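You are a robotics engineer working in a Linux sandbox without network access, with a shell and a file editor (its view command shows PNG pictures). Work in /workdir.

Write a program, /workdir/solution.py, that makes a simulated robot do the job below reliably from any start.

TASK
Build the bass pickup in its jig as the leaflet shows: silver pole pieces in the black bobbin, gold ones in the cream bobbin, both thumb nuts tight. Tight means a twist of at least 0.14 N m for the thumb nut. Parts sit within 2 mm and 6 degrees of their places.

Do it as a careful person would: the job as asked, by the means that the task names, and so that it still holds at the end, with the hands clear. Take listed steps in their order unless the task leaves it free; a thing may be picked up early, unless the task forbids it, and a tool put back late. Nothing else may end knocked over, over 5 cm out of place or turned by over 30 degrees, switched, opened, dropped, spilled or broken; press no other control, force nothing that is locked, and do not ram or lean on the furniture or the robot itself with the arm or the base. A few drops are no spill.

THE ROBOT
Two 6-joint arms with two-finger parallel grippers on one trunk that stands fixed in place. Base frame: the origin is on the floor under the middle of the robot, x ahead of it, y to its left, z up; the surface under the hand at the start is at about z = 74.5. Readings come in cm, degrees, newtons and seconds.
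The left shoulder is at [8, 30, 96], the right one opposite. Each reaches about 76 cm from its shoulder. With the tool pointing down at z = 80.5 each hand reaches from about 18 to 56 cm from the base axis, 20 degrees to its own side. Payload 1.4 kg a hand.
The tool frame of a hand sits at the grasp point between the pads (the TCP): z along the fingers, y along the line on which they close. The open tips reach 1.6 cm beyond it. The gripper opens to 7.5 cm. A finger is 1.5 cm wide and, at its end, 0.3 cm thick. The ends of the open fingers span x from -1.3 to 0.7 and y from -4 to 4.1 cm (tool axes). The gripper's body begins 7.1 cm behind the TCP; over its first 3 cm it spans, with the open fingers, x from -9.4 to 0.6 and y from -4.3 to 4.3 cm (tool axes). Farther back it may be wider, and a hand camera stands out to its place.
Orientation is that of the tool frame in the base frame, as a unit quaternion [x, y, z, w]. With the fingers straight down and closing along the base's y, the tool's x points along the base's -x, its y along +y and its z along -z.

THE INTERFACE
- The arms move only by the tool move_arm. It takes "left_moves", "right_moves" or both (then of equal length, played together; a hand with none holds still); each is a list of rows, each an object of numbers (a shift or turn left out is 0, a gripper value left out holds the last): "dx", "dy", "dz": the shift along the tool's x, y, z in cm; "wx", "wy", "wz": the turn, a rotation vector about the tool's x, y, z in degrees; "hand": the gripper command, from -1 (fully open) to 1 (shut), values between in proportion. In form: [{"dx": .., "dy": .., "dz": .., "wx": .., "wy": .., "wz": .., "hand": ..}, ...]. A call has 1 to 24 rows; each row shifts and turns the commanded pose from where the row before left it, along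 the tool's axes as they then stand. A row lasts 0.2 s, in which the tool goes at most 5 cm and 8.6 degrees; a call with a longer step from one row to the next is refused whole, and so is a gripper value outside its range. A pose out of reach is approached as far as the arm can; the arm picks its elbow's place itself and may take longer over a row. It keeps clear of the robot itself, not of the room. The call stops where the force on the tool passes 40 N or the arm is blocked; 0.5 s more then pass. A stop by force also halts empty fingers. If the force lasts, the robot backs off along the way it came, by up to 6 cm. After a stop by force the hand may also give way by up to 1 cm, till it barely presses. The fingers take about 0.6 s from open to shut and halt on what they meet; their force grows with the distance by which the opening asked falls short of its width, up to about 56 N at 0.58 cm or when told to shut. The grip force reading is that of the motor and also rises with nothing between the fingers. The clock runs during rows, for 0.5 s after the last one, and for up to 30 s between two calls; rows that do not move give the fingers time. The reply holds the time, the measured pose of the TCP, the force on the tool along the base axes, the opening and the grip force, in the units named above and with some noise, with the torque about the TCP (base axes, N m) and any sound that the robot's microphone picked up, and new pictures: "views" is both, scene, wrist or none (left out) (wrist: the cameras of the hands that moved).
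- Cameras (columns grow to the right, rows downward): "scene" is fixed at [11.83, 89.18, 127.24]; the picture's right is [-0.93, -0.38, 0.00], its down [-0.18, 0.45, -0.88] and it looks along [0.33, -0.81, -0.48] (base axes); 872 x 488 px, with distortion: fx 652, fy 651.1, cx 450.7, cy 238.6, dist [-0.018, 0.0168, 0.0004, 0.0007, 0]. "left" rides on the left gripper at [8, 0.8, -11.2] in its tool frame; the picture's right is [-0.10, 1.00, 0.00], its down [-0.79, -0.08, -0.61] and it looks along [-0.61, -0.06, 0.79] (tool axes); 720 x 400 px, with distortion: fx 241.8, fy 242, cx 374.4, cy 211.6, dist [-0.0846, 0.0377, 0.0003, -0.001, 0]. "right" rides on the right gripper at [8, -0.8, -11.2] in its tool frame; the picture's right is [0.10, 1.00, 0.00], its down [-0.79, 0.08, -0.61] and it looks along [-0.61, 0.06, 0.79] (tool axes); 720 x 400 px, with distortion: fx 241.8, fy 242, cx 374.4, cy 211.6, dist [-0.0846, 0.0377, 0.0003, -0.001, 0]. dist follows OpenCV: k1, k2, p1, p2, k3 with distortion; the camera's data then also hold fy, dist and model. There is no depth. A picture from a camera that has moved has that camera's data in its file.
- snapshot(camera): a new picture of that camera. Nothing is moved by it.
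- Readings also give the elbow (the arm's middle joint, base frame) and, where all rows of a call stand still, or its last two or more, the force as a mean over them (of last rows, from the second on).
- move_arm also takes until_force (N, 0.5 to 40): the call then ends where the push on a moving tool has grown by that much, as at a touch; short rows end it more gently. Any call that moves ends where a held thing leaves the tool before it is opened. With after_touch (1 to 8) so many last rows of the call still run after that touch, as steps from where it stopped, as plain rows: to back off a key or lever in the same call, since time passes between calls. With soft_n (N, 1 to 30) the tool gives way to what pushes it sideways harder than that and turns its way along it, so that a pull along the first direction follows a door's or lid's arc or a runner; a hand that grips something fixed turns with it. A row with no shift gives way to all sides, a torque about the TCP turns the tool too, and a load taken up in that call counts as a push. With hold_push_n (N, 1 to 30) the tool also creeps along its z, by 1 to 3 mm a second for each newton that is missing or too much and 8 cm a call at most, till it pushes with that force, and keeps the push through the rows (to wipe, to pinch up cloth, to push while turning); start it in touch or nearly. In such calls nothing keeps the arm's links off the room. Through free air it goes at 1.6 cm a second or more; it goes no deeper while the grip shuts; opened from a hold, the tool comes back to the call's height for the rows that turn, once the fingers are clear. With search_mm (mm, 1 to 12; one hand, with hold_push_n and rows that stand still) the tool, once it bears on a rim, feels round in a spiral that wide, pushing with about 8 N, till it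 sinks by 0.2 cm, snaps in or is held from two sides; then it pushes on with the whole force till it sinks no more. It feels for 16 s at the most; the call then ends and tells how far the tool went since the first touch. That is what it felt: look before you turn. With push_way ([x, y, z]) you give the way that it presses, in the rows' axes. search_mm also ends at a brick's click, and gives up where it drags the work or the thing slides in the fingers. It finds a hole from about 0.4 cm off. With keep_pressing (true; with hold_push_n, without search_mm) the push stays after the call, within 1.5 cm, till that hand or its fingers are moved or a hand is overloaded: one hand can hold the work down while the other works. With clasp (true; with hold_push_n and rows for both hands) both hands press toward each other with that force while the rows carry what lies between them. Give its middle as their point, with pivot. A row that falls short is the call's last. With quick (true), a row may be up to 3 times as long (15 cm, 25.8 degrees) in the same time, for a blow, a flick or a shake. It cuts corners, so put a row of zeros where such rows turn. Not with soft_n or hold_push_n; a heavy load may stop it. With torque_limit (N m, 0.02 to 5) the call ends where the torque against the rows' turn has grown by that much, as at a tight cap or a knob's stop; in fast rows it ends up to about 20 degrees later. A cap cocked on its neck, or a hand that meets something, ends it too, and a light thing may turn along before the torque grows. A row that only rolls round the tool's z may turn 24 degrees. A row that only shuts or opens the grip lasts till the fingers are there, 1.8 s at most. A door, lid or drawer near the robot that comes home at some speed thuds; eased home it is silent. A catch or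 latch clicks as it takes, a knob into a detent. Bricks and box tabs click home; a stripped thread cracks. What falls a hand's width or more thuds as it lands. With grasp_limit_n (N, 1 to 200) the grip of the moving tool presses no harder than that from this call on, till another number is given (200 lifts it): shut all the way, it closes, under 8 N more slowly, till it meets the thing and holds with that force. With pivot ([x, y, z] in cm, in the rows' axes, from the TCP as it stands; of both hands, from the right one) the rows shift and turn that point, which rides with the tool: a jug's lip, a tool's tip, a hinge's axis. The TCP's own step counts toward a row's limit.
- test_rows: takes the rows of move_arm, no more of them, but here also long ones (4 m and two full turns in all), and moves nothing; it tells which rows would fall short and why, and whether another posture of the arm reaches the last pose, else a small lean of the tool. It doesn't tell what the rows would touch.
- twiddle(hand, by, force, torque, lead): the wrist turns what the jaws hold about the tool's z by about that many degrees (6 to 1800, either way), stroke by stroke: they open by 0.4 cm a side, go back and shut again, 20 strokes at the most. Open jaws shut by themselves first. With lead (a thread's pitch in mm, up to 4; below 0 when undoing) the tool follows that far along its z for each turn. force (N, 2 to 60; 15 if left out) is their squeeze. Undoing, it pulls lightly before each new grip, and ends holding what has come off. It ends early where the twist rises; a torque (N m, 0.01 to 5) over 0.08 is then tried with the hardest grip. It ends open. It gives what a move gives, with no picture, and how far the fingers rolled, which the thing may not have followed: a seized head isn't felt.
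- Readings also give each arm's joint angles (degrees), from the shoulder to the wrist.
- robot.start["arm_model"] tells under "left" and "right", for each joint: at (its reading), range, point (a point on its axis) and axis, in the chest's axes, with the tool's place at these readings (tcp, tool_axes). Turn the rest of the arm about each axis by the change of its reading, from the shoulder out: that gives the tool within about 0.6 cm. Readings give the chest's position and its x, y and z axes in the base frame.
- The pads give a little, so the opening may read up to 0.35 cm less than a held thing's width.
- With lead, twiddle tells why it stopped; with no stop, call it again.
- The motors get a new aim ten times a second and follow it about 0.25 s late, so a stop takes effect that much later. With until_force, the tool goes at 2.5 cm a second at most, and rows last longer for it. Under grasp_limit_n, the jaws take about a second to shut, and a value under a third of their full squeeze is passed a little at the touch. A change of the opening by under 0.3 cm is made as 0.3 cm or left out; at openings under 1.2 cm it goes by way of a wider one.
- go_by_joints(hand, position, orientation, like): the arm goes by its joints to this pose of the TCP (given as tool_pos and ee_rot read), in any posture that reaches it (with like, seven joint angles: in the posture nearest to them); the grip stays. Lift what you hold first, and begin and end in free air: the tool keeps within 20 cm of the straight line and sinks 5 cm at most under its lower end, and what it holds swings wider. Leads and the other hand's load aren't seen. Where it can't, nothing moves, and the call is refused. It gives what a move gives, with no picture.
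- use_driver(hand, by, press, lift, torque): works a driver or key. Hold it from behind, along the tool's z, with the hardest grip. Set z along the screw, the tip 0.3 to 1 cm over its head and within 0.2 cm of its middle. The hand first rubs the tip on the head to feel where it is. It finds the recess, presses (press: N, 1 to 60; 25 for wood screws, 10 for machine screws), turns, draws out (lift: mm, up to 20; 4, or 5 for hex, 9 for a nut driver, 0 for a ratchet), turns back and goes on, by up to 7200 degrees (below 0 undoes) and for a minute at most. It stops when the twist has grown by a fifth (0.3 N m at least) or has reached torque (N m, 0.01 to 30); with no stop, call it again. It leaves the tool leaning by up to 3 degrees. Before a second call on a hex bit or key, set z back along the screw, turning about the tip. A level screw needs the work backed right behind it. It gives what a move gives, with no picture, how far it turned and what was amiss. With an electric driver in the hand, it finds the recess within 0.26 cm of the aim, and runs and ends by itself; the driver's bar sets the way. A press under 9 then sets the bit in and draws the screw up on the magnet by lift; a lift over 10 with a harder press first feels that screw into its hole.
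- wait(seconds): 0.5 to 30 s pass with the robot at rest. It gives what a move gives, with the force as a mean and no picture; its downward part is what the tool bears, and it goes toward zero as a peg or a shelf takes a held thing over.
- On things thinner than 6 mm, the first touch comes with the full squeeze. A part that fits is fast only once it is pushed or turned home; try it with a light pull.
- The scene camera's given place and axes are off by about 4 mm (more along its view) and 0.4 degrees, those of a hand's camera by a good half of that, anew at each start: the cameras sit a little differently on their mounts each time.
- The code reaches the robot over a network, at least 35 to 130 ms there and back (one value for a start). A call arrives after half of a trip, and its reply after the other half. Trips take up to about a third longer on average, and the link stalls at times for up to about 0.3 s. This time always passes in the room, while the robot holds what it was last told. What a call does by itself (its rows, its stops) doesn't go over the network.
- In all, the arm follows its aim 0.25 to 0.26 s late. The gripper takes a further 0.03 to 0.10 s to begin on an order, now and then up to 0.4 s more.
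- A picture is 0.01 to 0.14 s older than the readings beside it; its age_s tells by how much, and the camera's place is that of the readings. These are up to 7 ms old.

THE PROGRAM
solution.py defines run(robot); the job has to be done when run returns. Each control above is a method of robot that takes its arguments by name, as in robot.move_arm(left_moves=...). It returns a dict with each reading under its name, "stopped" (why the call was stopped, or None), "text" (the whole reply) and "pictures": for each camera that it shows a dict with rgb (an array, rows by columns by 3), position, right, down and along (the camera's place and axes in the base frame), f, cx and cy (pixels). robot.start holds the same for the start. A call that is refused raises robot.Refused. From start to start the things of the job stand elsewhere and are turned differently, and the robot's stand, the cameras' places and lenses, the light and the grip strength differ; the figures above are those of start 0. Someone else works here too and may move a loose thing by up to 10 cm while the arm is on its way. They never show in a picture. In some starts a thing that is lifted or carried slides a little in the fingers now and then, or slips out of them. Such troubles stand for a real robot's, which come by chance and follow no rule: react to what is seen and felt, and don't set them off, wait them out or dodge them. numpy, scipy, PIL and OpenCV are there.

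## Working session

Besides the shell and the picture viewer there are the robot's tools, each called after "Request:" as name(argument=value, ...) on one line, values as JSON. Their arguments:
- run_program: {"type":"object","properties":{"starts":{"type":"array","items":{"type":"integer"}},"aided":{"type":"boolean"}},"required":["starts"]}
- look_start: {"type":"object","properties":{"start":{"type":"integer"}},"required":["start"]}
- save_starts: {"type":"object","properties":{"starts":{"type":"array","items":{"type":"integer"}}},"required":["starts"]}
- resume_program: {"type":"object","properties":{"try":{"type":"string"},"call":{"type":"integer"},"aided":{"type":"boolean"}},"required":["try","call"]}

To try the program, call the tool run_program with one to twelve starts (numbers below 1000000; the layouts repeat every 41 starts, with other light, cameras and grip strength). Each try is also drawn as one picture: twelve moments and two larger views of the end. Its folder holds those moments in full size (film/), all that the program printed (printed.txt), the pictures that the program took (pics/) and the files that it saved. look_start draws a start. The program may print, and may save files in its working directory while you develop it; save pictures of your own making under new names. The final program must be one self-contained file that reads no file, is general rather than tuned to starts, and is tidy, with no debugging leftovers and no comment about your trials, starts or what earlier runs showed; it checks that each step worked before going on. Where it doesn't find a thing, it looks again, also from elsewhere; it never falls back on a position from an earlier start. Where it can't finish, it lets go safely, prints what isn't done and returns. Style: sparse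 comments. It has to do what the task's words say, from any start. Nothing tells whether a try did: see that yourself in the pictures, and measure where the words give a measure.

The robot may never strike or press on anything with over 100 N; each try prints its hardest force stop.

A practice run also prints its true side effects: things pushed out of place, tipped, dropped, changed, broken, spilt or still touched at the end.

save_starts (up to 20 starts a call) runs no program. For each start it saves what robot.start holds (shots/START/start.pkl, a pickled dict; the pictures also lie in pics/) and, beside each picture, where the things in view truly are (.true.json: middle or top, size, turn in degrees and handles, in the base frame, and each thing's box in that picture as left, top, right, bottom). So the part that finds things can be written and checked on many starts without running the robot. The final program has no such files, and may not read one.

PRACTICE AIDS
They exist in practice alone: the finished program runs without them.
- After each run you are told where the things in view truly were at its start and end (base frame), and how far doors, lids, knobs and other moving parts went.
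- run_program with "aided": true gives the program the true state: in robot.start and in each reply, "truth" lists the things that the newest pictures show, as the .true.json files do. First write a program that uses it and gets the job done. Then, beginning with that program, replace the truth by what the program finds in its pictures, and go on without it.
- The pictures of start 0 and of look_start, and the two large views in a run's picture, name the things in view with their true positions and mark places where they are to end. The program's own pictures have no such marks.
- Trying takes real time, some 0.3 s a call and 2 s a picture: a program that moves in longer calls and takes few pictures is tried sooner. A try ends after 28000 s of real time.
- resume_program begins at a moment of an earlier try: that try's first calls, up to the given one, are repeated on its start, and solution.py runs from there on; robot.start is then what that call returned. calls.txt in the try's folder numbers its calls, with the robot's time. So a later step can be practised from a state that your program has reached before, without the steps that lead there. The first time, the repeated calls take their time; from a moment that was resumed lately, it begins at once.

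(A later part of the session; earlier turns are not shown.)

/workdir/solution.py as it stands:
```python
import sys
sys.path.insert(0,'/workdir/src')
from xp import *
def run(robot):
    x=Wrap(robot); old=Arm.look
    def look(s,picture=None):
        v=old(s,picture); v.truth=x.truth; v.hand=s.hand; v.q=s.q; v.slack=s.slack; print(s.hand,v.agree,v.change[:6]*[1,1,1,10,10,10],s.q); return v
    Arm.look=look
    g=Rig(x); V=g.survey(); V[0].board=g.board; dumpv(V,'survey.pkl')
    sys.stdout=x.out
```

```bash
cd /workdir/src; cat room.py detect.py rig.py xp.py dbg.py mont.py
```

```text
from shapes import *


def raised(T, dz):
    return frame(None, (0, 0, dz)) @ T


# Sections of a finger: z, back edge, thickness.
FINGER_SECTIONS = [(1.6, -0.6, 0.3), (1.2, -0.9, 0.34), (0.8, -1.25, 0.4), (0.4, -1.6, 0.46), (0.0, -1.9, 0.52), (-0.6, -2.4, 0.62),
                   (-1.3, -3.05, 0.75), (-2.3, -3.9, 1.1), (-3.3, -5.0, 1.5), (-4.2, -6.2, 1.85), (-5.5, -9.4, 2.4)]
FINGER_POINTS = np.array([(x, y, z) for z, back, thick in FINGER_SECTIONS for x in np.linspace(0.65, back, 4)
                          for y in (0.0, 0.3 + (thick - 0.3) * (1 - 0.6 * (0.65 - x) / (0.65 - back)))])
BODY_POINTS = np.concatenate([lattice(np.linspace(-9.4, 0.7, 6), np.linspace(-4.3, 4.3, 6), [-7.0, -10.0]),
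                              lattice([-14.0, -9.0, -4.4, -1.4], [-3.0, 0.0, 3.0], [-14.0, -17.0, -20.0]),
                              lattice([7.4, 9.0, 10.7], [-2.1, -0.7, 0.7, 2.1], [-10.3, -13.2]), lattice([2.0, 3.5, 5.0, 6.5], [0.0], [-11.0])])


def finger_points(*widths):
    return np.concatenate([(FINGER_POINTS + [0, w / 2, 0]) * [1, s, 1] for w in widths for s in (1, -1)])


BEAM = ((-20.0, -44.5, 70.0), (14.6, 44.5, 86.6))
POSTS = [((-1.0, y - 7, 70.0), (13.0, y + 7, 104.0)) for y in (30, -30)]


def support(x, y):
    """The height of the table, the board and its fittings."""
    z = np.full(np.shape(x), TABLE, np.float32)
    for lo, hi in [BOARD] + RACKS + [JIG, JIG_RIM]:
        z[(x > lo[0]) & (x < hi[0]) & (y > lo[1]) & (y < hi[1])] = hi[2]
    return z


class Room:
    """Height maps of all that the hands must keep clear of, grown sideways by each of MARGINS."""

    CELL, CORNER, MARGINS = 0.125, np.array([-60.0, -75.0]), (0.14, 0.4, 1.0)

    def __init__(self, board):
        x, y = np.meshgrid(*(np.arange(c, -c, self.CELL) for c in self.CORNER), indexing="ij")
        bx, by = move(board, np.stack([x, y, 0 * x], -1)).transpose(2, 0, 1)[:2]
        leaflet = np.clip(2.0 * (x - 17.6) + TABLE, TABLE, 27.0) * (np.abs(y) < 33)
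        shirt = np.clip(1.3 * (12.0 - np.hypot(x - 1.0, y - 52.0)) + TABLE, TABLE, 8.8)
        beam = np.where((bx < BEAM[1][0]) & (np.abs(by) < BEAM[1][1]), BEAM[1][2] - FELT_HEIGHT, TABLE)
        posts = np.where((np.hypot(bx - 6, np.abs(by) - 30) < 6.5) | (np.hypot(bx + 4, by) < 6), 50.0, TABLE)
        piano = np.where((y < -58) & (x > -6), 30.0, TABLE)
        self.fixed = np.float32(np.max([support(x, y), np.where(leaflet > 0, leaflet, TABLE), shirt, beam, posts, piano], 0))
        self.update([])

    def update(self, things):
        z = self.fixed.copy()
        for shape, T in things:
            for solid in shape.solids:
                P = move(T, solid.points)
                cells = np.int32(np.round((P[:, 1::-1] - self.CORNER[::-1]) / self.CELL))
                lo = np.maximum(cells.min(0), 0)
                patch = z[lo[1]:cells[:, 1].max() + 1, lo[0]:cells[:, 0].max() + 1]
                if patch.size:
                    mask = cv2.fillConvexPoly(np.zeros(patch.shape, np.uint8), cv2.convexHull(cells - lo), 1) > 0
                    patch[mask] = np.maximum(patch[mask], P[:, 2].max())
        sizes = [2 * round(m / self.CELL) + 1 for m in self.MARGINS]
        self.maps = [cv2.dilate(z, cv2.getStructuringElement(cv2.MORPH_ELLIPSE, (n, n))) for n in sizes]

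    def gaps(self, T, P, levels):
        """For poses T, the least height of the points P over the maps of these levels."""
        W = P @ np.swapaxes(T[..., :3, :3], -1, -2) + T[..., None, :3, 3]
        cell = np.clip(np.rint((W[..., :2] - self.CORNER) / self.CELL).astype(int), 0, np.array(self.fixed.shape) - 1)
        return [(W[..., 2] - self.maps[k][cell[..., 0], cell[..., 1]]).min(-1) for k in levels]

    def clearance(self, T, width, load=None):
        return self.gaps(T, np.concatenate([finger_points(width), BODY_POINTS] + ([] if load is None else [load])), [2])[0]


def strain(hand, T):
    """How awkward the arm's posture is at these poses in the base frame; inf where it cannot get."""
    q, stretch = joints(hand, T)
    spare = np.minimum(q - JOINT_LOW, JOINT_HIGH - q)[..., [0, 1, 3, 4, 5]].min(-1)
    cost = np.maximum(stretch - 46.5, 0) ** 2 / 6 + np.maximum(1 - spare / 12, 0) ** 2 * 2 + np.maximum(q[..., 2] - 140, 0) / 15
    return np.where((stretch < LONGEST) & (spare > 0) & (q[..., 2] < JOINT_HIGH[2]), cost, np.inf)
from room import *


def ray_image(view):
    u, v = np.meshgrid(np.arange(-4.5, view.w + 8, 8), np.arange(-4.5, view.h + 8, 8))
    d = np.float32(view.rays(np.stack([u, v], -1))).reshape(*u.shape, 3)
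    return cv2.resize(d, None, fx=8, fy=8, interpolation=cv2.INTER_LINEAR)[8:8 + view.h, 8:8 + view.w]


def grown(mask, pixels):
    return cv2.dilate(np.uint8(mask), cv2.getStructuringElement(cv2.MORPH_ELLIPSE, (2 * pixels + 1,) * 2)) > 0


def local_median(view, mask, size):
    """The median colour of the masked pixels round each pixel; the others are set to a checker that leaves it unchanged."""
    small, mask = view.img[1::3, 1::3], mask[1::3, 1::3]
    checker = 255 * (np.indices(mask.shape).sum(0) % 2)
    out = cv2.medianBlur(np.uint8(np.where(mask[..., None], small, checker[..., None])), size)
    out[cv2.blur(np.float32(mask), (size, size)) < 0.06] = np.median(small[mask], 0) if mask.any() else 0
    return cv2.resize(np.float32(out), (view.w, view.h))


def foreground(view, board):
    """How surely each pixel shows a loose thing, and whether that can be told there."""
    d, eye = ray_image(view), np.float32(view.T[:3, 3])
    table, felt, rack = (eye + d * ((z - eye[2]) / np.minimum(d[..., 2:], -0.05)) for z in (TABLE, 0.0, RACKS[0][1][2]))
    x, y = felt[..., 0], np.abs(felt[..., 1])
    on_board, on_rack = hits_box(eye, table, *BOARD, 2), hits_box(eye, table, *RACKS[0], 2) | hits_box(eye, table, *RACKS[1], 2)
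    on_felt = (np.abs(x) < 13.09) & (y < 30.58) & ~on_rack
    label = (x > -13.05) & (x < -11.15) & (y < 7.55)
    holes = (np.hypot(rack[..., 0] + 6, (np.abs(rack[..., 1]) - 11.9) % 4.2 - 2.1) < 0.55) & on_rack
    hand = np.zeros(d.shape[:2], bool)
    for tool_pose, width in view.hands:
        hidden = behind_hand(tool_pose, width, eye, table[1::3, 1::3].reshape(-1, 3)).reshape(table[1::3, 1::3].shape[:2])
        hand |= grown(cv2.resize(np.uint8(hidden), (view.w, view.h), interpolation=cv2.INTER_NEAREST), 3)
    hidden = hand | (d[..., 2] > -0.2) | (np.abs(table[..., :2]) > (42, 50)).any(-1) | (table[..., 0] > 21) & (np.abs(table[..., 1]) < 33)
    for lo, hi in [BEAM] + POSTS:
        hidden |= grown(hits_box(np.float32(move(board, eye)), np.float32(move(board, table)), lo, hi, 1.05), 4)
    wood = is_wood(view.img)
    hue = (view.img[..., 2] + 10) / (view.img[..., 0] + 10)
    hue /= np.median(hue[wood & ~hidden & ~on_felt]) if (wood & ~hidden & ~on_felt).any() else 0.5
    brass = (hue < 0.62) & ~hidden
    unknown = grown(label | holes | hits_box(eye, table, *JIG, 2) | hits_box(eye, table, *JIG_RIM, 2), 2) | hidden
    unknown |= grown((table[..., 0] > 16.5) & (np.abs(table[..., 1]) < 33) & (hue > 1.2), 2)
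    here, odd = np.log(view.img + 10), np.full(d.shape[:2], 99.0, np.float32)
    for mask, plain, slack in ((~on_board, wood, 1.0), (on_felt, is_felt(view.img), 1.0), (on_rack, wood, 1.3),
                               (on_board & ~on_felt & ~on_rack, wood, 2.0)):
        change = here - np.log(local_median(view, mask & plain & ~unknown, 31) + 10)
        light = change.mean(-1)
        measure = np.sqrt((np.maximum(light, 0) / 0.3) ** 2 + (np.minimum(light, 0) / 0.65) ** 2
                          + ((change[..., 0] - change[..., 1]) / 0.16) ** 2 + ((change[..., 2] - change[..., 1]) / 0.2) ** 2) / slack
        odd = np.where(grown(mask, 1), np.minimum(odd, measure), odd)
    loose = np.maximum(odd ** 4 / (1 + odd ** 4), brass & unknown)
    return cv2.morphologyEx(loose, cv2.MORPH_OPEN, np.ones((3, 3))), ~unknown | brass


def silhouette(shape, T, view):
    mask = np.zeros((view.h, view.w), np.uint8)
    for solid in shape.solids:
        uv = view.project(move(T, solid.points))
        if (uv > -2000).all():
            cv2.fillConvexPoly(mask, cv2.convexHull(np.int32(np.round(uv * 8))), 1, shift=3)
    return mask > 0


def resting(shape, rest, x):
    """Poses at x, y, heading and tilt (two angles), each let down until it touches; a tilt that nothing props is taken back."""
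    shares = np.array([1.0, 0.8, 0.5, 0.0] if x[:, 3:].any() else [0.0])
    tilts = (shares[:, None, None] * np.c_[x[:, 3:], 0 * x[:, 0]]).reshape(-1, 3)
    x = np.tile(x, (len(shares), 1))
    T = np.tile(np.eye(4), (len(x), 1, 1))
    T[:, :3, :3] = (Rotation.from_rotvec(x[:, 2:3] * [0, 0, 1], True) * Rotation.from_rotvec(tilts, True)).as_matrix() @ rest
    T[:, :2, 3] = x[:, :2]
    points = np.r_[shape.points, shape.skin[:, :3]]
    P = placed(np.float32(T), np.float32(points[(points @ rest.T)[:, 2] < 0.1][::2]))
    inner = P[..., :2] + 0.15 * unit(x[:, None, :2] - P[..., :2]) * (np.abs(tilts).max(1) < 10)[:, None, None]
    T[:, 2, 3] = (support(inner[..., 0], inner[..., 1]) - P[..., 2]).max(1)
    T = T.reshape(len(shares), -1, 4, 4)
    return T[np.argmax(np.diff(T[..., 2, 3], axis=0, append=99) > 0, 0), np.arange(T.shape[1])]


class Evidence:
    """What the views show of loose things that are not yet accounted for."""

    def __init__(self, views, board):
        self.views, self.maps = views, []
        for view in views:
            loose, known = foreground(view, board)
            near = np.minimum((25 * ray_image(view)[..., 2] / view.T[2, 3]) ** 2, 1)
            near[[0, -1]], near[:, [0, -1]] = 0, 0
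            self.maps.append(np.float32(np.dstack([loose * known * near, known * near])))

    def explain(self, shape, T):
        for view, loose in zip(self.views, self.maps):
            loose[grown(silhouette(shape, T, view), 2)] = 0

    def at(self, k, P):
        view = self.views[k]
        return view.sample(self.maps[k], view.pixels(np.float32(P - view.T[:3, 3]) @ np.float32(view.T[:3, :3])))

    def peaks(self, height, radius, count):
        """Places where a thing of this size may lie."""
        cell = max(0.2, radius / 4)
        x, y = np.meshgrid(np.arange(-36, 21, cell), np.arange(-48, 48, cell))
        P = np.dstack([x, y, support(x, y) + height])
        sums = sum(self.at(k, P) for k in range(len(self.views)))
        layer = sums[..., 0] / (sums[..., 1] + 0.3) * (P[..., 2] < height + 1)
        size = radius / cell
        blob = np.dot(np.dstack([cv2.GaussianBlur(layer, (0, 0), k * size, borderType=cv2.BORDER_CONSTANT) for k in (0.6, 2)]), np.float32([1, -0.8]))
        top = (blob == cv2.dilate(blob, np.ones((int(3 * size) | 1,) * 2))) & (blob > 0.04) & (x < 17.5) & (np.hypot(x - 1, y - 52) > 13)
        return P[top][np.argsort(-blob[top])[:count], :2]

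    def best_views(self, centre, count):
        around = centre + lattice([-1, 0, 1], [-1, 0, 1], [0])
        worth = np.array([(self.at(k, around)[:, 1].mean() + 0.02) * unit(view.T[:3, 3] - centre)[2] * in_sight(view, around).mean()
                          for k, view in enumerate(self.views)])
        return [k for k in np.argsort(-worth)[:count] if worth[k] > 0]

    def cover(self, shape, T, chosen, grow=0.0):
        """For poses T, the loose and the judged area inside the silhouettes."""
        scale = 1 + 2 * grow / shape.size
        P, N, sums = placed(T, shape.skin[:, :3] * scale), (shape.skin[:, 3:] * scale.prod() / scale) @ np.swapaxes(T[:, :3, :3], 1, 2), 0
        for k in chosen:
            eye = self.views[k].T[:3, 3]
            facing = (N * unit(eye - P)).sum(-1)
            if P[..., 2].min() < 0:
                facing *= ~hits_box(eye, P, *BOARD, 0.995)
            sums = sums + self.at(k, P) * np.maximum(facing, 0)[..., None]
        if shape is POLE and not grow and T[0, 2, 2] > 0.9:
            # The side of a silver pole mirrors what it stands on, so it counts only if it shows.
            side = shape.skin[:, 5] == 0
            sums[:, side] *= ((sums[:, side] @ [1, -0.6]).sum(1) > 0)[:, None, None]
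        return sums.sum(1)

    def search(self, shape, rest, tilt, seed, known, rng):
        """The best pose near seed, first by silhouettes and then by edges, and how good it is."""
        chosen = self.best_views(np.r_[seed, 0.5], 7)
        if not chosen:
            return 0.0, None
        spread = np.array([0.3 * shape.radius, 0.3 * shape.radius, 25, tilt, tilt])
        x = np.r_[seed, 0, 0, 0] + rng.normal(size=(400, 5)) * spread * [1, 1, 15, 1, 1]
        for _ in range(9):
            T = resting(shape, rest, x)
            sums = self.cover(shape, T, chosen)
            loose, judged = sums.T
            score = loose - 0.45 * judged
            best = np.argsort(-score)[:8]
            spread = spread * 0.7
            x = np.r_[x[best], x[np.repeat(best, 10)] + rng.normal(size=(80, 5)) * spread]
        if score[best[0]] < 0.1:
            return 0.0, None
        views, x = [self.views[k] for k in chosen[:6]], x[0]
        fits = [T[best[0]]]
        if shape is not POLE:
            spread, x = np.array([0.1 * shape.radius, 0.1 * shape.radius, 6, 0.7 * tilt, 0.7 * tilt]), x[None]
            for count in (800, 300, 150, 80):
                x = np.r_[x, x[rng.integers(len(x), size=count)] + rng.normal(size=(count, 5)) * spread]
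                T = resting(shape, rest, x)
                x, spread = x[np.argsort(-edge_scores(shape, T, views, known))[:6]], spread / 2
            fits.append(resting(shape, rest, x)[0])
        spread = np.diag([0.5 + tilt / 8, 0.5 + tilt / 8, 6, 0.25, 0.25, 0.05]) ** 2
        T, _, share = max((fit_part(shape, T, spread, views, 0.3, known) for T in fits), key=lambda fit: fit[2])
        inside, snug, wide = (self.cover(shape, T[None], chosen, grow)[0] for grow in (0.0, 0.1, 0.6))
        full, around = inside[0] / (inside[1] + 0.1), (wide - snug)[0] / (abs(wide - snug)[1] + 1)
        return share + 0.3 * (full - np.clip(around, 0, 1)), T

    def colour(self, shape, T):
        """Tells the two kinds of pole and bobbin apart by their median colour against the table's."""
        samples = []
        for k in self.best_views(T[:3, 3], 5):
            view = self.views[k]
            P, N = move(T, 0.85 * shape.skin[:, :3] + 0.15 * shape.skin[:, :3] * np.abs(unit(shape.skin[:, 3:]))), unit(shape.skin[:, 3:]) @ T[:3, :3].T
            on = ((N * unit(view.T[:3, 3] - P)).sum(1) > 0.15) & in_sight(view, P) & (np.abs(shape.skin[:, 5]) > 0 if shape is BOBBIN else N[:, 2] > 0.5)
            if on.any():
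                samples.append((view.sample(view.img, view.project(P[on])) + 5) / (np.median(view.img[is_wood(view.img)], 0) + 5))
        c = np.median(np.concatenate(samples), 0) if samples else np.ones(3)
        return c[2] / c[0] if shape is POLE else c[1]

    def find(self, shape, count, known):
        """The likeliest places of so many parts of this shape."""
        rng = np.random.default_rng(0)
        candidates = [self.search(shape, rest, tilt, seed, known, rng) for rest, height, radius, tilt in RESTS[shape.name]
                      for seed in self.peaks(height, radius, 2 * count + 3)]
        found = []
        for quality, T in sorted((c for c in candidates if c[0] > 0.3), key=lambda c: -c[0]):
            clash = any(overlap(shape, T, *other) for other in known + [(shape, at) for at in found])
            DEBUG.append((shape, quality, T, clash, len(found) < count))
            if quality > 0.45 and len(found) < count and not clash:
                found.append(T)
                self.explain(shape, T)
        return found


DEBUG = []
UPRIGHT, LYING = np.eye(3), rot([0, 90, 0])
# How each part may rest: its turn, the height and size of its trace, and how far it may tilt.
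RESTS = {"cover": [(UPRIGHT, 1.2, 3.0, 6)], "bobbin": [(UPRIGHT, 0.9, 2.2, 18), (LYING, 1.2, 2.0, 5)],
         "nut": [(LYING, 1.1, 0.9, 15), (UPRIGHT, 2.3, 0.9, 0)], "pole": [(UPRIGHT, 2.15, 0.45, 0), (LYING, 0.5, 0.55, 10)]}


def overlap(shape, T, other, at):
    P = move(inv(at) @ T, 0.8 * shape.skin[:, :3])
    return np.min([s.distance(P) for s in other.solids]) < -0.1


def in_sight(view, P):
    uv = view.project(P)
    seen = (uv > 2).all(1) & (uv < [view.w - 3, view.h - 3]).all(1)
    for tool_pose, width in view.hands:
        seen &= ~behind_hand(tool_pose, width, view.T[:3, 3], P)
    return seen
from detect import *

HANDS = tuple(SIDE)


class Trouble(Exception):
    """A step did not go as planned."""


def tools(yaws, leans, sides=(0.0,)):
    return np.array([frame(tool(*angles)) for angles in lattice(yaws, leans, sides)])


class Rig:
    """The robot at its table: both arms and the way from place to place."""

    def __init__(self, robot):
        self.robot = robot
        self.board = find_board(View(robot.start["pictures"]["scene"]))
        self.room = Room(self.board)
        self.arms = {hand: Arm(robot, hand, self.board) for hand in HANDS}
        for hand, arm in self.arms.items():
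            arm.look(robot.start["pictures"][hand])
            arm.sync()
        self.busy = set(HANDS)

    def use(self, hand):
        """Gives this arm, with the other one out of the way."""
        for other in self.busy - {hand}:
            self.park(self.arms[other])
        self.busy = {hand}
        return self.arms[hand]

    def park(self, arm):
        s = SIDE[arm.hand]
        self.travel(arm, inv(self.board) @ frame(tool(40 * s, 0), (23, 44 * s, 99)))

    def travel(self, arm, goal, load=None):
        """Up, across by the joints at a height that is clear, and down."""
        start = arm.pose
        for height in np.arange(min(start[2, 3], goal[2, 3]), 32, 1.5):
            stops = [arm.joints_for(raised(T, max(height - T[2, 3], 0))) for T in (start, goal)]
            across = np.array([arm.tool_at(q) for q in self.between(arm, *stops, 3.0)])
            if self.room.clearance(across, arm.width, load).min() > 1.5:
                break
        path = [arm.q]
        for T in self.steps(start, max(height - start[2, 3], 0)):
            path.append(arm.joints_for(T))
        path += self.between(arm, path[-1], stops[1], 7.0)
        path += [arm.joints_for(T) for T in self.steps(goal, max(height - goal[2, 3], 0))[-2::-1] + [goal]]
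        stopped = arm.follow(path[1:])
        if stopped:
            raise Trouble(stopped)

    @staticmethod
    def steps(T, rise):
        n = math.ceil(rise / 2.0)
        return [raised(T, rise * (k + 1) / n) for k in range(n)]

    @staticmethod
    def between(arm, a, b, step):
        span = np.linalg.norm(forward(arm.hand, a)[:3, 3] - forward(arm.hand, b)[:3, 3])
        n = max(1, math.ceil(max(np.abs(b - a).max(), 2 * span) / step))
        return [a + (b - a) * (k + 1) / n for k in range(n)]

    def viewpoints(self, hand, target, distance, turn=0.0):
        """Poses from which the hand's camera has the target in free sight, the best first."""
        arm, back = self.arms[hand], inv(self.board)
        toward = np.asarray(target, float)[:2] - move(back, (6.0, 30.0 * SIDE[hand], 0))[:2]
        yaw, lean, far, row = lattice(np.arange(-60, 61, 15), np.arange(-20, 66, 5), [1, 1.2, 1.45, 1.75], [-0.3, -0.42, -0.55]).T
        T = np.tile(np.eye(4), (len(yaw), 1, 1))
        T[:, :3, :3] = Rotation.from_euler("ZY", np.c_[math.degrees(math.atan2(toward[1], toward[0])) + yaw, -lean], True).as_matrix() @ DOWN
        sight = np.einsum("nij,nj->ni", T[:, :3, :3] @ arm.mount[:3, :3], unit(np.c_[0 * row, row, 1 + 0 * row]))
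        T[:, :3, 3] = target - distance * far[:, None] * sight - T[:, :3, :3] @ arm.mount[:3, 3]
        cost = 0.3 * strain(hand, self.board @ T) + np.abs(yaw - turn) / 30 + 6 * (1 + sight[:, 2]) + 2.5 * (far - 1) + 3 * np.abs(row + 0.42)
        cost[self.room.clearance(T, FULL_OPENING) < 2.5] = np.inf
        order = [k for k in np.argsort(cost) if np.isfinite(cost[k])]
        return T[order], cost[order]

    def survey(self, distance=24.0):
        """Pictures of the whole table from both hands."""
        targets = [(x, y, 0) for k, y in enumerate((-32, -16, 0, 16, 32)) for x in (-20, -7, 6)[::1 if k % 2 else -1]]
        options = {hand: [self.viewpoints(hand, target, distance) for target in targets] for hand in HANDS}
        costs = {hand: np.array([cost[0] if len(cost) else np.inf for _, cost in options[hand]]) for hand in HANDS}
        views = []
        for hand in HANDS:
            arm = self.use(hand)
            arm.grip(FULL_OPENING)
            for k in np.flatnonzero(costs[hand] < np.minimum(*costs.values()) + 1.5)[::int(SIDE[hand])]:
                self.travel(arm, options[hand][k][0][0])
                views.append(arm.look())
        return views
import sys,pickle,time
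from dbg import *
from rig import *
class Wrap:
    """practice wrapper: counts calls, keeps the newest truth"""
    def __init__(s,robot):
        s.robot=robot; s.start=robot.start; s.calls=0; s.truth=robot.start.get('truth') or []; s.Refused=robot.Refused; s.all={}
        s.out=sys.stdout; sys.stdout=open('log.txt','w',buffering=1)
        for name in ('move_arm','snapshot','go_by_joints','twiddle','wait','test_rows'):
            def wrap(f):
                def g(**kw):
                    r=f(**kw); s.calls+=1; s.last=r
                    if r.get('truth'): s.truth=r['truth']
                    return r
                return g
            setattr(s,name,wrap(getattr(robot,name)))
def dumpv(views,f):
    imgs=[v.img for v in views]
    for v in views: v.img=None
    pickle.dump(views,open(f,'wb'))
    for v,i in zip(views,imgs): v.img=i
def loadv(f):
    V=pickle.load(open(f,'rb'))
    for v in (V if isinstance(V,list) else [V]): v.img=cv2.GaussianBlur(v.rgb.astype(np.float32),(0,0),.6)
    return V
from shapes import *
from mont import *
np.set_printoptions(precision=2,suppress=True,linewidth=220)
def overlay(view,items,centre,half=3.0,size=240,others=(),g=.7,raw=False):
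    """zoomed crop round a world point with the model edges drawn"""
    c=view.project(np.array(centre,float)); r=half*view.f[0]/np.linalg.norm(np.array(centre)-view.T[:3,3]); k=size/(2*r)
    M=np.array([[k,0,size/2-k*c[0]],[0,k,size/2-k*c[1]]])
    im=cv2.warpAffine(view.rgb[...,::-1],M,(size,size),flags=cv2.INTER_CUBIC); im=(255*(im/255.)**g).astype(np.uint8)
    if not raw:
      for shape,T in items:
        for a in visible_edges(shape,T,view,others)[1]:
            p=M@np.r_[a,1]
            if abs(p).max()<2000: cv2.circle(im,tuple(np.int32(p*8)),8,(255,0,255),-1,cv2.LINE_AA,3)
    return im
def ang(T):
    return np.r_[T[:3,3],rotvec(T[:3,:3])]
SH={'wound bobbin':BOBBIN,'pole piece':POLE,'thumb nut':NUT,'bass pickup cover':COVER}
def true_board(items):
    b=[t for t in items if t['name']=='pickup kit board'][0]
    return frame(rot([0,0,b['yaw']+90]),(*b['centre'][:2],75.4))
def truth_of(V):
    seen={}; B=true_board([t for v in V for t in v.truth])
    for v in V:
        for t in v.truth:
            if t['name'] in SH:
                c=np.array(t['centre']); k=[k for k in seen if k[0]==t['name'] and np.linalg.norm(np.array(k[1])-c)<.8]
                seen[k[0] if k else (t['name'],tuple(c))]=t
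    return [(SH[t['name']],move(inv(B),t['centre']),t['tilt']) for t in seen.values()]
import cv2, numpy as np, pickle, sys
def load(f):
    if f.endswith('.pkl'): return pickle.load(open(f,'rb'))['rgb'][...,::-1].copy()
    return cv2.imread(f)
def mont(ims,cols,out='/workdir/tmp/m.png',scale=1,labels=None):
    ims=[cv2.resize(i,None,fx=scale,fy=scale,interpolation=cv2.INTER_CUBIC if scale>1 else cv2.INTER_AREA) if scale!=1 else i.copy() for i in ims]
    h=max(i.shape[0] for i in ims); w=max(i.shape[1] for i in ims)
    rows=-(-len(ims)//cols); M=np.zeros((rows*h,cols*w,3),np.uint8)
    for k,i in enumerate(ims):
        if labels: cv2.putText(i,str(labels[k]),(4,16),0,.55,(0,255,255),1,cv2.LINE_AA)
        M[k//cols*h:k//cols*h+i.shape[0],k%cols*w:k%cols*w+i.shape[1]]=i
    cv2.imwrite(out,M)
if __name__=='__main__':
    mont([load(f) for f in sys.argv[3:]],int(sys.argv[1]),scale=float(sys.argv[2]),labels=[f.split('/')[-1] for f in sys.argv[3:]])
def crop(f,x0,y0,x1,y1,g=1.0):
    im=load(f)[y0:y1,x0:x1]
    return (255*(im/255.)**g).astype(np.uint8)
```

View /workdir/start0/pics/000_scene.png

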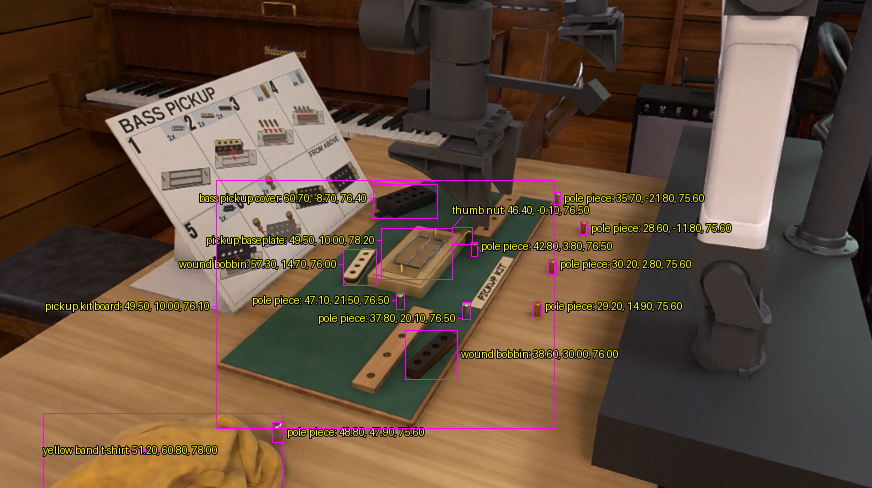

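```bash
cd /workdir; ls exp old runs/025_start0 runs/024_start0 runs/023_start2 | head -120; cat tmp/det.py; cat src/dev.py
```

```text
exp:

old:
src0

runs/023_start2:
calls.txt
film
film.png
log.txt
pics
printed.txt
rec.pkl
solution.py

runs/024_start0:
calls.txt
film
film.png
log.txt
pics
printed.txt
solution.py
v000.view
v001.view
v002.view
v003.view
v004.view
v005.view
v006.view
v007.view
v008.view
v009.view
v010.view
v011.view
v012.view
v013.view
v014.view
v015.view
v016.view
v017.view
v018.view
v019.view
v020.view
v021.view
v022.view
v023.view
v024.view
v025.view
v026.view
v027.view
v028.view
v029.view
v030.view
v031.view
v032.view
v033.view
v034.view
v035.view
v036.view
v037.view
v038.view
v039.view
v040.view
v041.view
v042.view
v043.view
v044.view
v045.view
v046.view
v047.view
v048.view
v049.view
v050.view
v051.view
v052.view
v053.view
v054.view
v055.view
v056.view
v057.view
v058.view
v059.view
v060.view
v061.view
v062.view
v063.view
v064.view
v065.view
v066.view
v067.view
v068.view
v069.view
v070.view
v071.view
v072.view
v073.view
v074.view
v075.view
v076.view

runs/025_start0:
calls.txt
film
film.png
log.txt
pics
printed.txt
solution.py
import sys; sys.path.insert(0,'/workdir/src')
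from xp import *
import detect
tl=lambda T:np.degrees(np.arccos(min(T[2,2],1)))
for f in sys.argv[1:]:
    V=loadv(f'/workdir/runs/{f}/survey.pkl'); TR=truth_of(V); t=time.time(); ev=Evidence(V,V[0].board); known=[]; DEBUG.clear()
    for shape,n in ((COVER,1),(BOBBIN,2),(NUT,2),(POLE,8)):
        known+=[(shape,T) for T in ev.find(shape,n,known)]
    out=''
    for shape,c,tilt in TR:
        m=[(q,T,cl,room) for sh,q,T,cl,room in DEBUG if sh is shape and np.linalg.norm(T[:3,3]-c)<.5]
        k=[T for sh,T in known if sh is shape and np.linalg.norm(T[:3,3]-c)<.5]
        if not k: out+='\n  MISS %s %s %s %s\n'%(shape.name,c,tilt,[round(float(x[0]),2) for x in m])
        else:
            e=k[0][:3,3]-c; out+='%s %.2f e%.0f,%.0f%s%s | '%(shape.name[0],m[0][0],np.linalg.norm(e[:2])*100,e[2]*100,' TILT%d/%d'%(tl(k[0]),tilt) if min(abs(tl(k[0])-tilt),abs(180-tl(k[0])-tilt) if shape is not NUT else 99)>5 else '',' c%.2f'%ev.colour(shape,k[0]) if shape in(POLE,BOBBIN) else '')
    fp=[(sh.name,round(float(q),2),T[:3,3].round(1).tolist()) for sh,q,T,cl,room in DEBUG if q>.4 and not cl and not any(s is sh and np.linalg.norm(T[:3,3]-c)<.5 for s,c,_ in TR)]
    print(f,len(V),'views %.0fs'%(time.time()-t),out,'\n  FP',fp,flush=True)
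import pickle, time
from kin import *
np.set_printoptions(precision=2,suppress=True,linewidth=200)
class Arm:
    def __init__(s, robot, hand):
        s.robot, s.hand = robot, hand
        s.take(robot.start); s.cmd = s.pose.copy(); s.n=0
    def take(s, r):
        s.r = r; h=s.hand
        s.pose = frame(Rotation.from_quat(r[h+'_ee_rot']).as_matrix(), r[h+'_tool_pos'])
        s.force=np.array(r[h+'_ft_force']); s.torque=np.array(r[h+'_wrist_torque']); s.width=r[h+'_grip_width']
    def rows(s, T, step=3.0, turn=8.0, start=None):
        A = s.cmd if start is None else start
        w = rotvec(A[:3,:3].T @ T[:3,:3]); d = T[:3,3]-A[:3,3]
        n = max(1, math.ceil(max(np.linalg.norm(d)/step, np.linalg.norm(w)/turn)))
        return [frame(A[:3,:3] @ rot(w*k/n), A[:3,3]+d*k/n) for k in range(1,n+1)]
    def play(s, poses, hand=None, **kw):
        for i in range(0,len(poses),24):
            rows=[]
            for T in poses[i:i+24]:
                D = inv(s.cmd) @ T; w = rotvec(D[:3,:3])
                row=dict(zip(('dx','dy','dz','wx','wy','wz'), map(float,[*D[:3,3],*w])))
                if hand is not None: row['hand']=hand
                rows.append(row); s.cmd=T
            s.take(s.robot.move_arm(**{s.hand+'_moves':rows}, **kw))
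            if s.r['stopped']:
                print('STOPPED', s.r['stopped']); s.cmd=s.pose.copy(); break
        return s.r
    def go(s, T, step=3.0, turn=8.0, **kw):
        return s.play(s.rows(T,step,turn), **kw)
    def show(s, tag=''):
        e=s.pose[:3,3]-s.cmd[:3,3]
        print(tag, s.r['time_s'], 'p',s.pose[:3,3],'err',e,'dq',joints(s.hand,s.pose)[0]-joints(s.hand,s.cmd)[0],'F',s.force,'M',s.torque,'w',s.width,s.r[s.hand+'_grip_force'])
    def snap(s, name, cam=None):
        cam=cam or s.hand
        r=s.robot.snapshot(camera=cam)
        p=dict(r['pictures'][cam]); p['pose']=s.pose; p['cmd']=s.cmd; p['hand']=s.hand; p['truth']=r.get('truth'); p['width']=s.width
        pickle.dump(p,open(f'{name}.pkl','wb'))
        return p
def ok(hand,T,m=3):
    q,d=joints(hand,T)
    return d<51.2 and abs(q[3])<88-m and abs(q[5])<118-m and abs(q[4])<85 and q[1]<115 and q[2]<170
def cam_tool(hand, target, dist, yaw, tilt):
    """tool pose whose camera looks at target from dist; tilt = lean of the tool; target appears in upper picture"""
    R=tool(yaw,tilt); c=np.array([8,.8*SIDE[hand],-11.2])
    ray=R@np.array([-.3,0,.954])
    return frame(R, np.array(target)-ray*dist-R@c)
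```

```bash
cd /workdir/runs; cat 025_start0/solution.py; echo ------; head -50 025_start0/log.txt; echo -----; cat 024_start0/solution.py
```

```text
import sys
sys.path.insert(0,'/workdir/src')
from xp import *
def run(robot):
    x=X(robot); rng=np.random.default_rng(0); h='left'; a=x.A[h]; a.grip(1.0)
    B=x.B
    for T in (frame(tool(-25,12),(48,10,86)),frame(tool(-25,38),(58,5,86))):
      x.travel(a,inv(B)@T); q0=a.q.copy(); print('posture',a.q,joints(h,a.read)[1])
      def entry(q):
        p=forward(h,q)[:3,3]; s=forward(h,q+[0,.1,0,0,0,0])[:3,3]-p
        return (p+s*(85.5-p[2])/s[2])[:2]
      for name,js,beta in (('A',[0,3],1),('B',[0,3],.5),('C',[0,2],1),('D',[0,2],.5),('E',[5,3],.5),('F',[5,2],.5)):
        out=[]
        for n in range(7):
            goal=entry(q0)+rng.uniform(-.25,.25,2); b=np.full(2,beta*1.); ms=[]
            for k in range(12):
                miss=goal-entry(a.q); ms.append(np.linalg.norm(miss))
                if ms[-1]<.04: break
                J=np.stack([entry(a.q+np.eye(6)[j]*.1)-entry(a.q) for j in js],1)/.1
                d=np.linalg.solve(J,miss); on=np.abs(d)*np.linalg.norm(J,axis=0)>.025
                c=a.q.copy(); c[js]+=on*(d+np.sign(d)*b*a.lag[js]); c[1]+=.3*(-1)**k
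                before=a.q; a.play([forward(h,c)]); moved=(a.q-before)[js]/d
                b=np.where(on&(moved<.3),b+.2,beta)
            out.append(k); print('   ',name,' '.join('%d'%(100*m) for m in ms),'z',round(a.read[2,3],2))
        print(name,out,np.mean(out))
    sys.stdout=x.out
------
posture [-28.14  49.87  60.65  59.06   1.22   1.99] 47.36498129410893
    A 13 12 15 8 12 12 15 11 14 11 21 11 z 85.85
    A 46 2 z 85.85
    A 56 12 26 7 2 z 85.5
    A 14 11 10 11 12 9 14 11 19 11 9 11 z 84.74
    A 13 7 14 9 15 17 9 5 4 10 9 13 z 84.39
    A 54 8 22 9 17 21 26 5 21 3 z 83.9
    A 6 20 8 19 20 25 8 18 4 17 10 9 z 83.63
A [11, 1, 4, 11, 11, 9, 11] 8.285714285714286
    B 10 8 2 z 83.66
    B 20 5 5 4 9 4 1 z 83.73
    B 29 7 4 10 9 3 z 83.61
    B 16 6 9 6 1 z 83.61
    B 42 20 7 3 z 83.52
    B 10 8 7 12 8 6 2 z 83.21
    B 33 11 13 5 4 2 z 83.12
B [2, 6, 5, 4, 3, 6, 5] 4.428571428571429
    C 21 11 10 12 8 13 10 10 9 15 3 z 83.46
    C 16 8 14 6 20 16 10 13 23 8 16 7 z 83.06
    C 34 6 10 20 19 7 14 7 9 12 22 5 z 82.22
    C 40 20 17 10 19 4 22 9 25 21 19 9 z 82.53
    C 19 17 7 7 14 9 15 12 8 15 13 14 z 82.08
    C 49 6 26 13 5 19 15 16 10 20 22 16 z 82.32
    C 7 26 6 17 8 16 12 16 6 20 21 8 z 81.84
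C [10, 11, 11, 11, 11, 11, 11] 10.857142857142858
    D 19 7 9 3 z 81.88
    D 26 9 10 1 z 81.61
    D 14 3 z 81.59
    D 16 9 8 7 10 4 0 z 81.4
    D 45 7 20 5 3 z 81.85
    D 7 3 z 81.82
    D 27 15 6 4 16 14 9 4 6 1 z 81.52
D [3, 3, 1, 6, 4, 1, 9] 3.857142857142857
    E 31 10 9 7 4 5 8 9 3 z 81.11
    E 39 13 6 6 10 4 5 9 5 5 3 z 80.97
    E 12 5 2 z 80.98
    E 22 23 2 z 80.97
    E 9 5 3 z 80.95
    E 17 6 6 1 z 80.89
    E 41 9 4 2 z 80.87
E [8, 10, 2, 2, 2, 3, 3] 4.285714285714286
    F 42 5 6 3 z 80.77
    F 7 7 6 6 4 4 1 z 80.47
    F 28 2 z 80.59
    F 26 4 2 z 80.44
    F 33 18 7 3 z 80.7
    F 13 4 0 z 80.4
    F 19 1 z 80.17
F [3, 6, 1, 2, 3, 2, 1] 2.5714285714285716
posture [-28.28  52.2   62.64  27.94   1.71   1.9 ] 47.00181876929978
-----
import sys
sys.path.insert(0,'/workdir/src')
from xp import *
from clear import *
def run(robot):
    x=X(robot,'/workdir/runs/016_start0/over.state'); a=x.A['left']; H=x.keep['H']; rng=np.random.default_rng(1)
    hole=frame(None,(-ROW,.95,3.6+1.1)); tip=move(H,[0,0,-1.1]); o=np.array([-ROW,.95,3.6])
    def sink(dz):
        here=move(a.pose,tip); q=a.q.copy(); q[1]+=dz/(move(a.tool_at(q+[0,1,0,0,0,0]),tip)-here)[2]; return q
    def tr(): 
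        v=x.look(a,''); p=x.true('pole piece',v.tool[:3,3]); b=x.true('wound bobbin',v.tool[:3,3]); return f"seen {move(a.pose,tip)-o} pole {p[0]} {p[2]} bob {b[0]} {b[2]}"
    for n in range(16):
        ang_=rng.uniform(0,6.28); r=.16+.06*(n//8)
        goal=frame(None,(r*np.cos(ang_)+.08,r*np.sin(ang_),0))@hole
        a.line(up(goal,.6)@inv(H)); x.look(a,'hover'); ok=a.settle(move(goal,[0,0,-1.1+.3]),tip,(.06,.06,.2),4); 
        h=move(a.pose,tip)[2]-3.6
        a.follow([sink(-h/2),sink(-h-.4)],free=False); print('== try',n,tr())
        if move(a.pose,tip)[2]>3.45:
          t0=a.reply['time_s']
          if n%2:
            a.take(x.move_arm(left_moves=[{}]*3,hold_push_n=4,search_mm=3.5,push_way=(a.read[:3,:3].T@[0,0,-1]).tolist())); print('  builtin',a.reply['stopped'],[l for l in a.reply['text'].split('\n') if ':' not in l[:25]],a.reply['time_s']-t0); a.sync(); print('  ',tr())
          else:
            c0=joints('left',a.command)[0]; here=move(a.pose,tip)
            J=np.stack([move(a.tool_at(a.q+np.eye(6)[j]*.1),tip)-here for j in (0,1,3)],1)/.1
            for rad in (.1,.2,.3):
                cs=[]
                for t in np.linspace(0,2*np.pi,9):
                    d=np.zeros(6); d[[0,1,3]]=np.linalg.solve(J,[rad*np.cos(t),rad*np.sin(t),0]); d[[0,3]]+=np.clip(d[[0,3]]/.05,-1,1)*a.lag[[0,3]]
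                    cs.append(forward('left',c0+d))
                a.play(cs+[forward('left',c0)]); print('  wiggle',rad,a.reply['left_ft_force'],tr())
                if move(a.pose,tip)[2]<3.45: break
        a.line(up(a.pose,4.4-move(a.pose,tip)[2]),.4); print('   up',tr())
    sys.stdout=x.out
```

```bash
cd /workdir/runs; cat 023_start2/solution.py; echo ------; cat 015_start0/solution.py; cat 022_start2/solution.py
```

```text
import sys
sys.path.insert(0,'/workdir/src')
from xp import *
def run(robot):
    x=X(robot); rec=[]; rng=np.random.default_rng(0)
    for h in ('left',):
      a=x.A[h]
      def rep(tag):
        r=a.reply; rec.append((h,tag,a.command.copy(),a.read.copy(),r[h+'_joint angles'],r['time_s']))
      def gbj(q):
        T=forward(h,q); a.command=T; a.take(x.go_by_joints(hand=h,position=T[:3,3].tolist(),orientation=Rotation.from_matrix(T[:3,:3]).as_quat().tolist()))
      x.travel(a,frame(tool(-20*SIDE[h],10),(-2,8*SIDE[h],9))); a.sync(); c0=joints(h,a.command)[0]
      for j,st in ((0,.05),(1,.15),(2,.12),(3,.12),(4,.12),(5,.15)):
        c=c0.copy()
        for k in range(36):
            c[j]+=st*(1 if k<12 or k>=30 else -1); gbj(c); rep(f'j{j}')
      print(a.reply['text'])
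    pickle.dump(rec,open('rec.pkl','wb'))
    sys.stdout=x.out
------
import sys
sys.path.insert(0,'/workdir/src')
from xp import *
from clear import *
BLOCK=Prism(1.1,4.4,.5,-.65,.65)
def run(robot):
    x=X(robot,'/workdir/runs/013_start0/black.state'); a=x.A['left']; H=x.keep['H']
    seat=frame(None,(-ROW,0,PLATE+.65))
    def seen(T,tag):
        v=x.look(a,tag); T2,S,sc=fit_part(BOBBIN,T,np.diag([1.5,5,2,.2,.2,.2])**2,[v],.3); print('   seen',ang(T2),round(sc,2),x.true('wound bobbin',T[:3,3])); return T2
    def push(T,d,dist,R):
        d=np.array(d,float); F=finger_points(0)@R.T; tip=F[np.argmin(F[:,2])]
        p=T[:3,3].copy(); p[:2]-=(R@[0,0,1.6])[:2]; p[2]=3.05-tip[2]
        s=next(s for s in np.arange(0,9,.02) if BLOCK.distance(move(inv(T),F+p-s*d)).min()>0)
        P=frame(R,p-s*d); back=frame(None,-.35*d)@P
        a.line(up(back,2)); a.line(back,.7); print('  start',twist(a.pose,back)); goal=frame(None,dist*d)@P; a.line(goal,.15,free=False); print('  end',twist(a.pose,goal)); x.show(a)
        a.line(frame(None,-.3*d)@a.pose,.3); a.line(up(a.pose,2.5))
    R=tool(90,-10); a.grip(0); T=seen(frame(None,(-1.2,-.2,3.25)),'first')
    push(T,(0,1,0),-T[1,3]+.2,R); T=seen(T,'pushed y')
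    for k in range(3):
        if T[2,3]<3.02: break
        s=np.sign(-ROW-T[0,3]); push(T,(s,0,0),abs(-ROW-T[0,3])+.2,R); T=seen(T,'pushed x')
    x.save('seated')
    sys.stdout=x.out
import sys
sys.path.insert(0,'/workdir/src')
from xp import *
def run(robot):
    x=X(robot); rec=[]; rng=np.random.default_rng(0)
    for h in ('left','right'):
      a=x.A[h]
      def rep(tag,pic=False):
        r=a.reply; g=View(x.snapshot(camera=h)['pictures'][h]).given@inv(a.given_mount) if pic else None
        rec.append((h,tag,a.command.copy(),a.read.copy(),r[h+'_joint angles'],g))
      x.travel(a,frame(tool(-20*SIDE[h],10),(-2,8*SIDE[h],9))); a.sync(); c0=joints(h,a.command)[0]
      for j,st in ((0,.05),(1,.15),(2,.12),(3,.12),(4,.12),(5,.15)):
        c=c0.copy()
        for k in range(36):
            c[j]+=st*(1 if k<12 or k>=30 else -1); a.play([forward(h,c)]); rep(f'j{j}',k%6==0)
      for j in range(6):
        for k in range(8):
            c=c0.copy(); e=np.eye(6)[j]; s=1 if k<4 else -1; amp=(1,3,2,2,2,2)[j]; f=c0+e*.1*(k%4)*s
            a.play([forward(h,c0-s*e*amp)]*3+[forward(h,f-s*e*amp/2),forward(h,f)]); rep(f'b{j}')
      x.travel(a,frame(tool(0,0),(-15,30*SIDE[h],20)))
    pickle.dump(rec,open('rec.pkl','wb')); print({k:v for k,v in x.last.items() if k not in('truth','text','pictures')}); p=x.snapshot(camera='left'); print({k:v for k,v in p['pictures']['left'].items() if k!='rgb'},list(p))
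    sys.stdout=x.out
```

```bash
cd /workdir/runs; cat 018_start1/solution.py; echo -----; cat 019_start1/solution.py; echo ------; cat 020_start1/solution.py; tail -30 020_start1/log.txt | cut -c1-220
```

```text
import sys
sys.path.insert(0,'/workdir/src')
from xp import *
from clear import *
def run(robot):
    x=X(robot,'/workdir/runs/017_start1/over.state'); a=x.A['right']; H=x.keep['H']; H[:3,3]+=H[:3,:3]@[.07,0,0]
    top=frame(None,(0,-STUD,3.6+1.5)); tip=move(H,[0,0,-1.5]); o=np.array([0,-STUD,3.6])
    def sink(dz):
        here=move(a.pose,tip); q=a.q.copy(); q[1]+=dz/(move(a.tool_at(q+[0,1,0,0,0,0]),tip)-here)[2]; return q
    for k in range(5):
        goal=frame(None,(.08,.07,0))@top
        a.line(up(goal,.6)@inv(H)); x.look(a,'hover'); ok=a.settle(move(goal,[0,0,-1.5+.2]),tip,(.04,.04,.15),10); print('== try',ok,move(a.pose,tip)-o)
        a.follow([sink(-.3),sink(-.6),sink(-.9)],free=False); print(move(a.pose,tip)-o)
        if move(a.pose,tip)[2]<3.35: break
    H=inv(a.pose)@frame(None,(0,-STUD,move(a.pose,tip)[2]+1.5))
    for z in (-.6,-.9,-1.2,-1.5):
        a.line(up(top,z)@inv(H),.3,free=False); v=x.look(a,'in'); print(z,move(a.pose,tip)-o,x.true('thumb nut',v.tool[:3,3]),a.reply['right_ft_force'])
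    a.grip(3.0); v=x.look(a,'open'); print(x.true('thumb nut',v.tool[:3,3]),x.true('pickup baseplate',v.tool[:3,3])); x.keep['H']=H; x.save('on')
    z=x.true('thumb nut',v.tool[:3,3])[0][2]
    def at(yaw,z): return frame(rot([0,0,yaw]),(0,-STUD,z))@inv(H)
    for k in range(14):
        a.line(at(45,z),2); a.settle(np.array([0,-STUD,z]),H[:3,3],(.08,.08,.2),4); a.grip(0,20); p0=a.pose
        st=a.follow([a.joints_for(at(y,z-.3)) for y in np.linspace(45,-45,16)[1:]],free=False,torque_limit=.25); m=a.reply['right_wrist_torque']; f=a.reply['right_grip_force']; e=(a.pose@H)[:3,3]
        dq=joints('right',a.command)[0]-a.q
        a.grip(3.0); v=x.look(a,'stroke'); t=x.true('thumb nut',v.tool[:3,3]); z=t[0][2]; print(k,st,'turned',twist(a.pose,p0)[2].round(),m,f,e,dq,t,x.true('pickup baseplate',v.tool[:3,3])[0])
    x.save('turned')
    sys.stdout=x.out
-----
import sys
sys.path.insert(0,'/workdir/src')
from xp import *
from clear import *
def run(robot):
    x=X(robot,'/workdir/runs/018_start1/turned.state'); a=x.A['right']; H=x.keep['H']
    v=x.look(a,'go'); z=x.true('thumb nut',v.tool[:3,3])[0][2]
    def at(yaw,z): return frame(rot([0,0,yaw]),(0,-STUD,z))@inv(H)
    for k in range(40):
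        a.line(at(60,z),2); a.settle(np.array([0,-STUD,z]),H[:3,3],(.1,.1,.2),3); a.grip(0,20); p0=a.pose
        st=a.follow([a.joints_for(at(y,z-.3)) for y in np.linspace(60,-60,20)[1:]],free=False,torque_limit=.25); m=a.reply['right_wrist_torque']; f=a.reply['right_grip_force']; e=(a.pose@H)[:3,3]
        dq=joints('right',a.command)[0]-a.q; txt=a.reply['text']
        if st: print(txt); x.save('tight')
        a.grip(3.0); v=x.look(a,'stroke'); t=x.true('thumb nut',v.tool[:3,3]); z=t[0][2]; print(k,st,'turned',twist(a.pose,p0)[2].round(),m,f,e,dq,t,x.true('pickup baseplate',v.tool[:3,3])[0],x.calls)
        if st or z<3.86: break
    x.save('turned')
    sys.stdout=x.out
------
import sys
sys.path.insert(0,'/workdir/src')
from xp import *
from clear import *
def run(robot):
    x=X(robot,'/workdir/runs/019_start1/turned.state'); a=x.A['right']; H=x.keep['H']; a.droop[:]=0
    v=x.look(a,'go'); z=4.1
    def at(yaw,z): return frame(rot([0,0,yaw]),(0,-STUD,z))@inv(H)
    for g in (10,15,25,25,30,35,40,45,200,200):
        a.line(at(30,z),2); a.settle(np.array([0,-STUD,z]),H[:3,3],(.1,.1,.2),3); a.grip(0,g); p0=a.pose; ms=[]
        for y0 in (30,10,-10):
            st=a.follow([a.joints_for(at(y,z-.1)) for y in np.linspace(y0,y0-20,6)[1:]],free=False); ms.append((a.reply['right_wrist_torque'][2],round(float((joints('right',a.command)[0]-a.q)[5]),2))); f=a.reply['right_grip_force']; e=(a.pose@H)[:3,3]
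            if 'crack' in a.reply['text'] or st: print(a.reply['text'])
        txt=a.reply['text']
        a.grip(3.0); v=x.look(a,'stroke'); t=x.true('thumb nut',v.tool[:3,3]); print(g,st,'turned',twist(a.pose,p0)[2].round(),ms,f,e,t,x.true('pickup baseplate',v.tool[:3,3]),x.calls)
    print(txt); print(x.truth)
    sys.stdout=x.out
35 None turned -59.0 [(0.31, -2.29), (0.32, -1.9), (0.27, -1.91)] 29.0 [ 0.14 -6.1   3.81] (array([-0.  , -6.08,  4.1 ]), np.float64(-180.0), 0) (array([-0. , -0. ,  2.8]), np.float64(-180.0), 0) 486
  v007 stroke 429 [ 0.08 -0.15  0.07  0.56  0.   -0.1 ]
40 None turned -59.0 [(0.4, -3.09), (0.31, -2.13), (0.33, -2.16)] 37.9 [ 0.08 -6.14  3.67] (array([-0.  , -6.08,  4.1 ]), np.float64(-180.0), 0) (array([-0. , -0. ,  2.8]), np.float64(-180.0), 0) 496
  v008 stroke 420 [ 0.05 -0.07  0.08  0.33 -0.01 -0.09]
45 None turned -59.0 [(0.49, -2.97), (0.5, -2.77), (0.4, -2.4)] 49.7 [ 0.1  -6.14  3.89] (array([-0.07, -6.01,  4.1 ]), np.float64(-180.0), 0) (array([-0. , -0. ,  2.8]), np.float64(-180.0), 0) 506
  v009 stroke 417 [ 0.02 -0.15  0.09  0.5  -0.05 -0.24]
200 None turned -59.0 [(0.42, -3.37), (0.47, -2.59), (0.35, -2.44)] 50.0 [ 0.14 -6.11  3.85] (array([-0.07, -6.01,  4.1 ]), np.float64(-180.0), 0) (array([-0. , -0. ,  2.8]), np.float64(-180.0), 0) 516
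  v010 stroke 424 [ 0.05 -0.13  0.07  0.41 -0.   -0.17]
200 None turned -59.0 [(0.42, -3.0), (0.46, -2.8), (0.34, -2.66)] 49.8 [ 0.32 -6.07  3.89] (array([-0.07, -6.01,  4.1 ]), np.float64(-180.0), 0) (array([-0. , -0. ,  2.8]), np.float64(-180.0), 0) 526
time_s: 891.3
left_tool_pos: [27.1, 1.97, 98.91]
left_ee_rot: [0.002, 1.0, -0.007, -0.002]
left_ft_force: [-0.1, -0.5, -0.6]
left_wrist_torque: [0.01, -0.01, 0.03]
left_grip_width: 7.49
left_grip_force: 0.0
left_joint angles: [47.4, 23.7, 0.0, 73.8, 82.1, 89.3, 47.2]
left_elbow: [14.49, 20.68, 120.21]
right_tool_pos: [45.05, -39.7, 80.97]
right_ee_rot: [0.317, 0.948, 0.015, -0.005]
right_ft_force: [9.6, -2.5, 0.1]
right_wrist_torque: [-0.06, 0.1, 0.34]
right_grip_width: 2.05
right_grip_force: 49.8
right_joint angles: [-16.8, 46.3, 0.0, 79.1, 55.0, 88.2, 20.1]
right_elbow: [26.2, -36.1, 114.21]
right joints allow a turn about the tool's z of: [90.0, -140.0]
chest position: [-0.01, 0.02, 96.01]
chest axes: [[1.0, 0.0, 0.0], [0.0, 1.0, 0.0], [0.0, 0.0, 1.0]]
[{'name': 'wound bobbin', 'centre': [59.9, -2.1, 75.6], 'size': [8.8, 2.2, 1.3], 'yaw': 50.0, 'tilt': 90, 'foot_top_z': [74.5, 76.7]}, {'name': 'pole piece', 'centre': [59.0, -28.5, 76.5], 'size': [1.0, 1.0, 2.2], 'yaw':
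```

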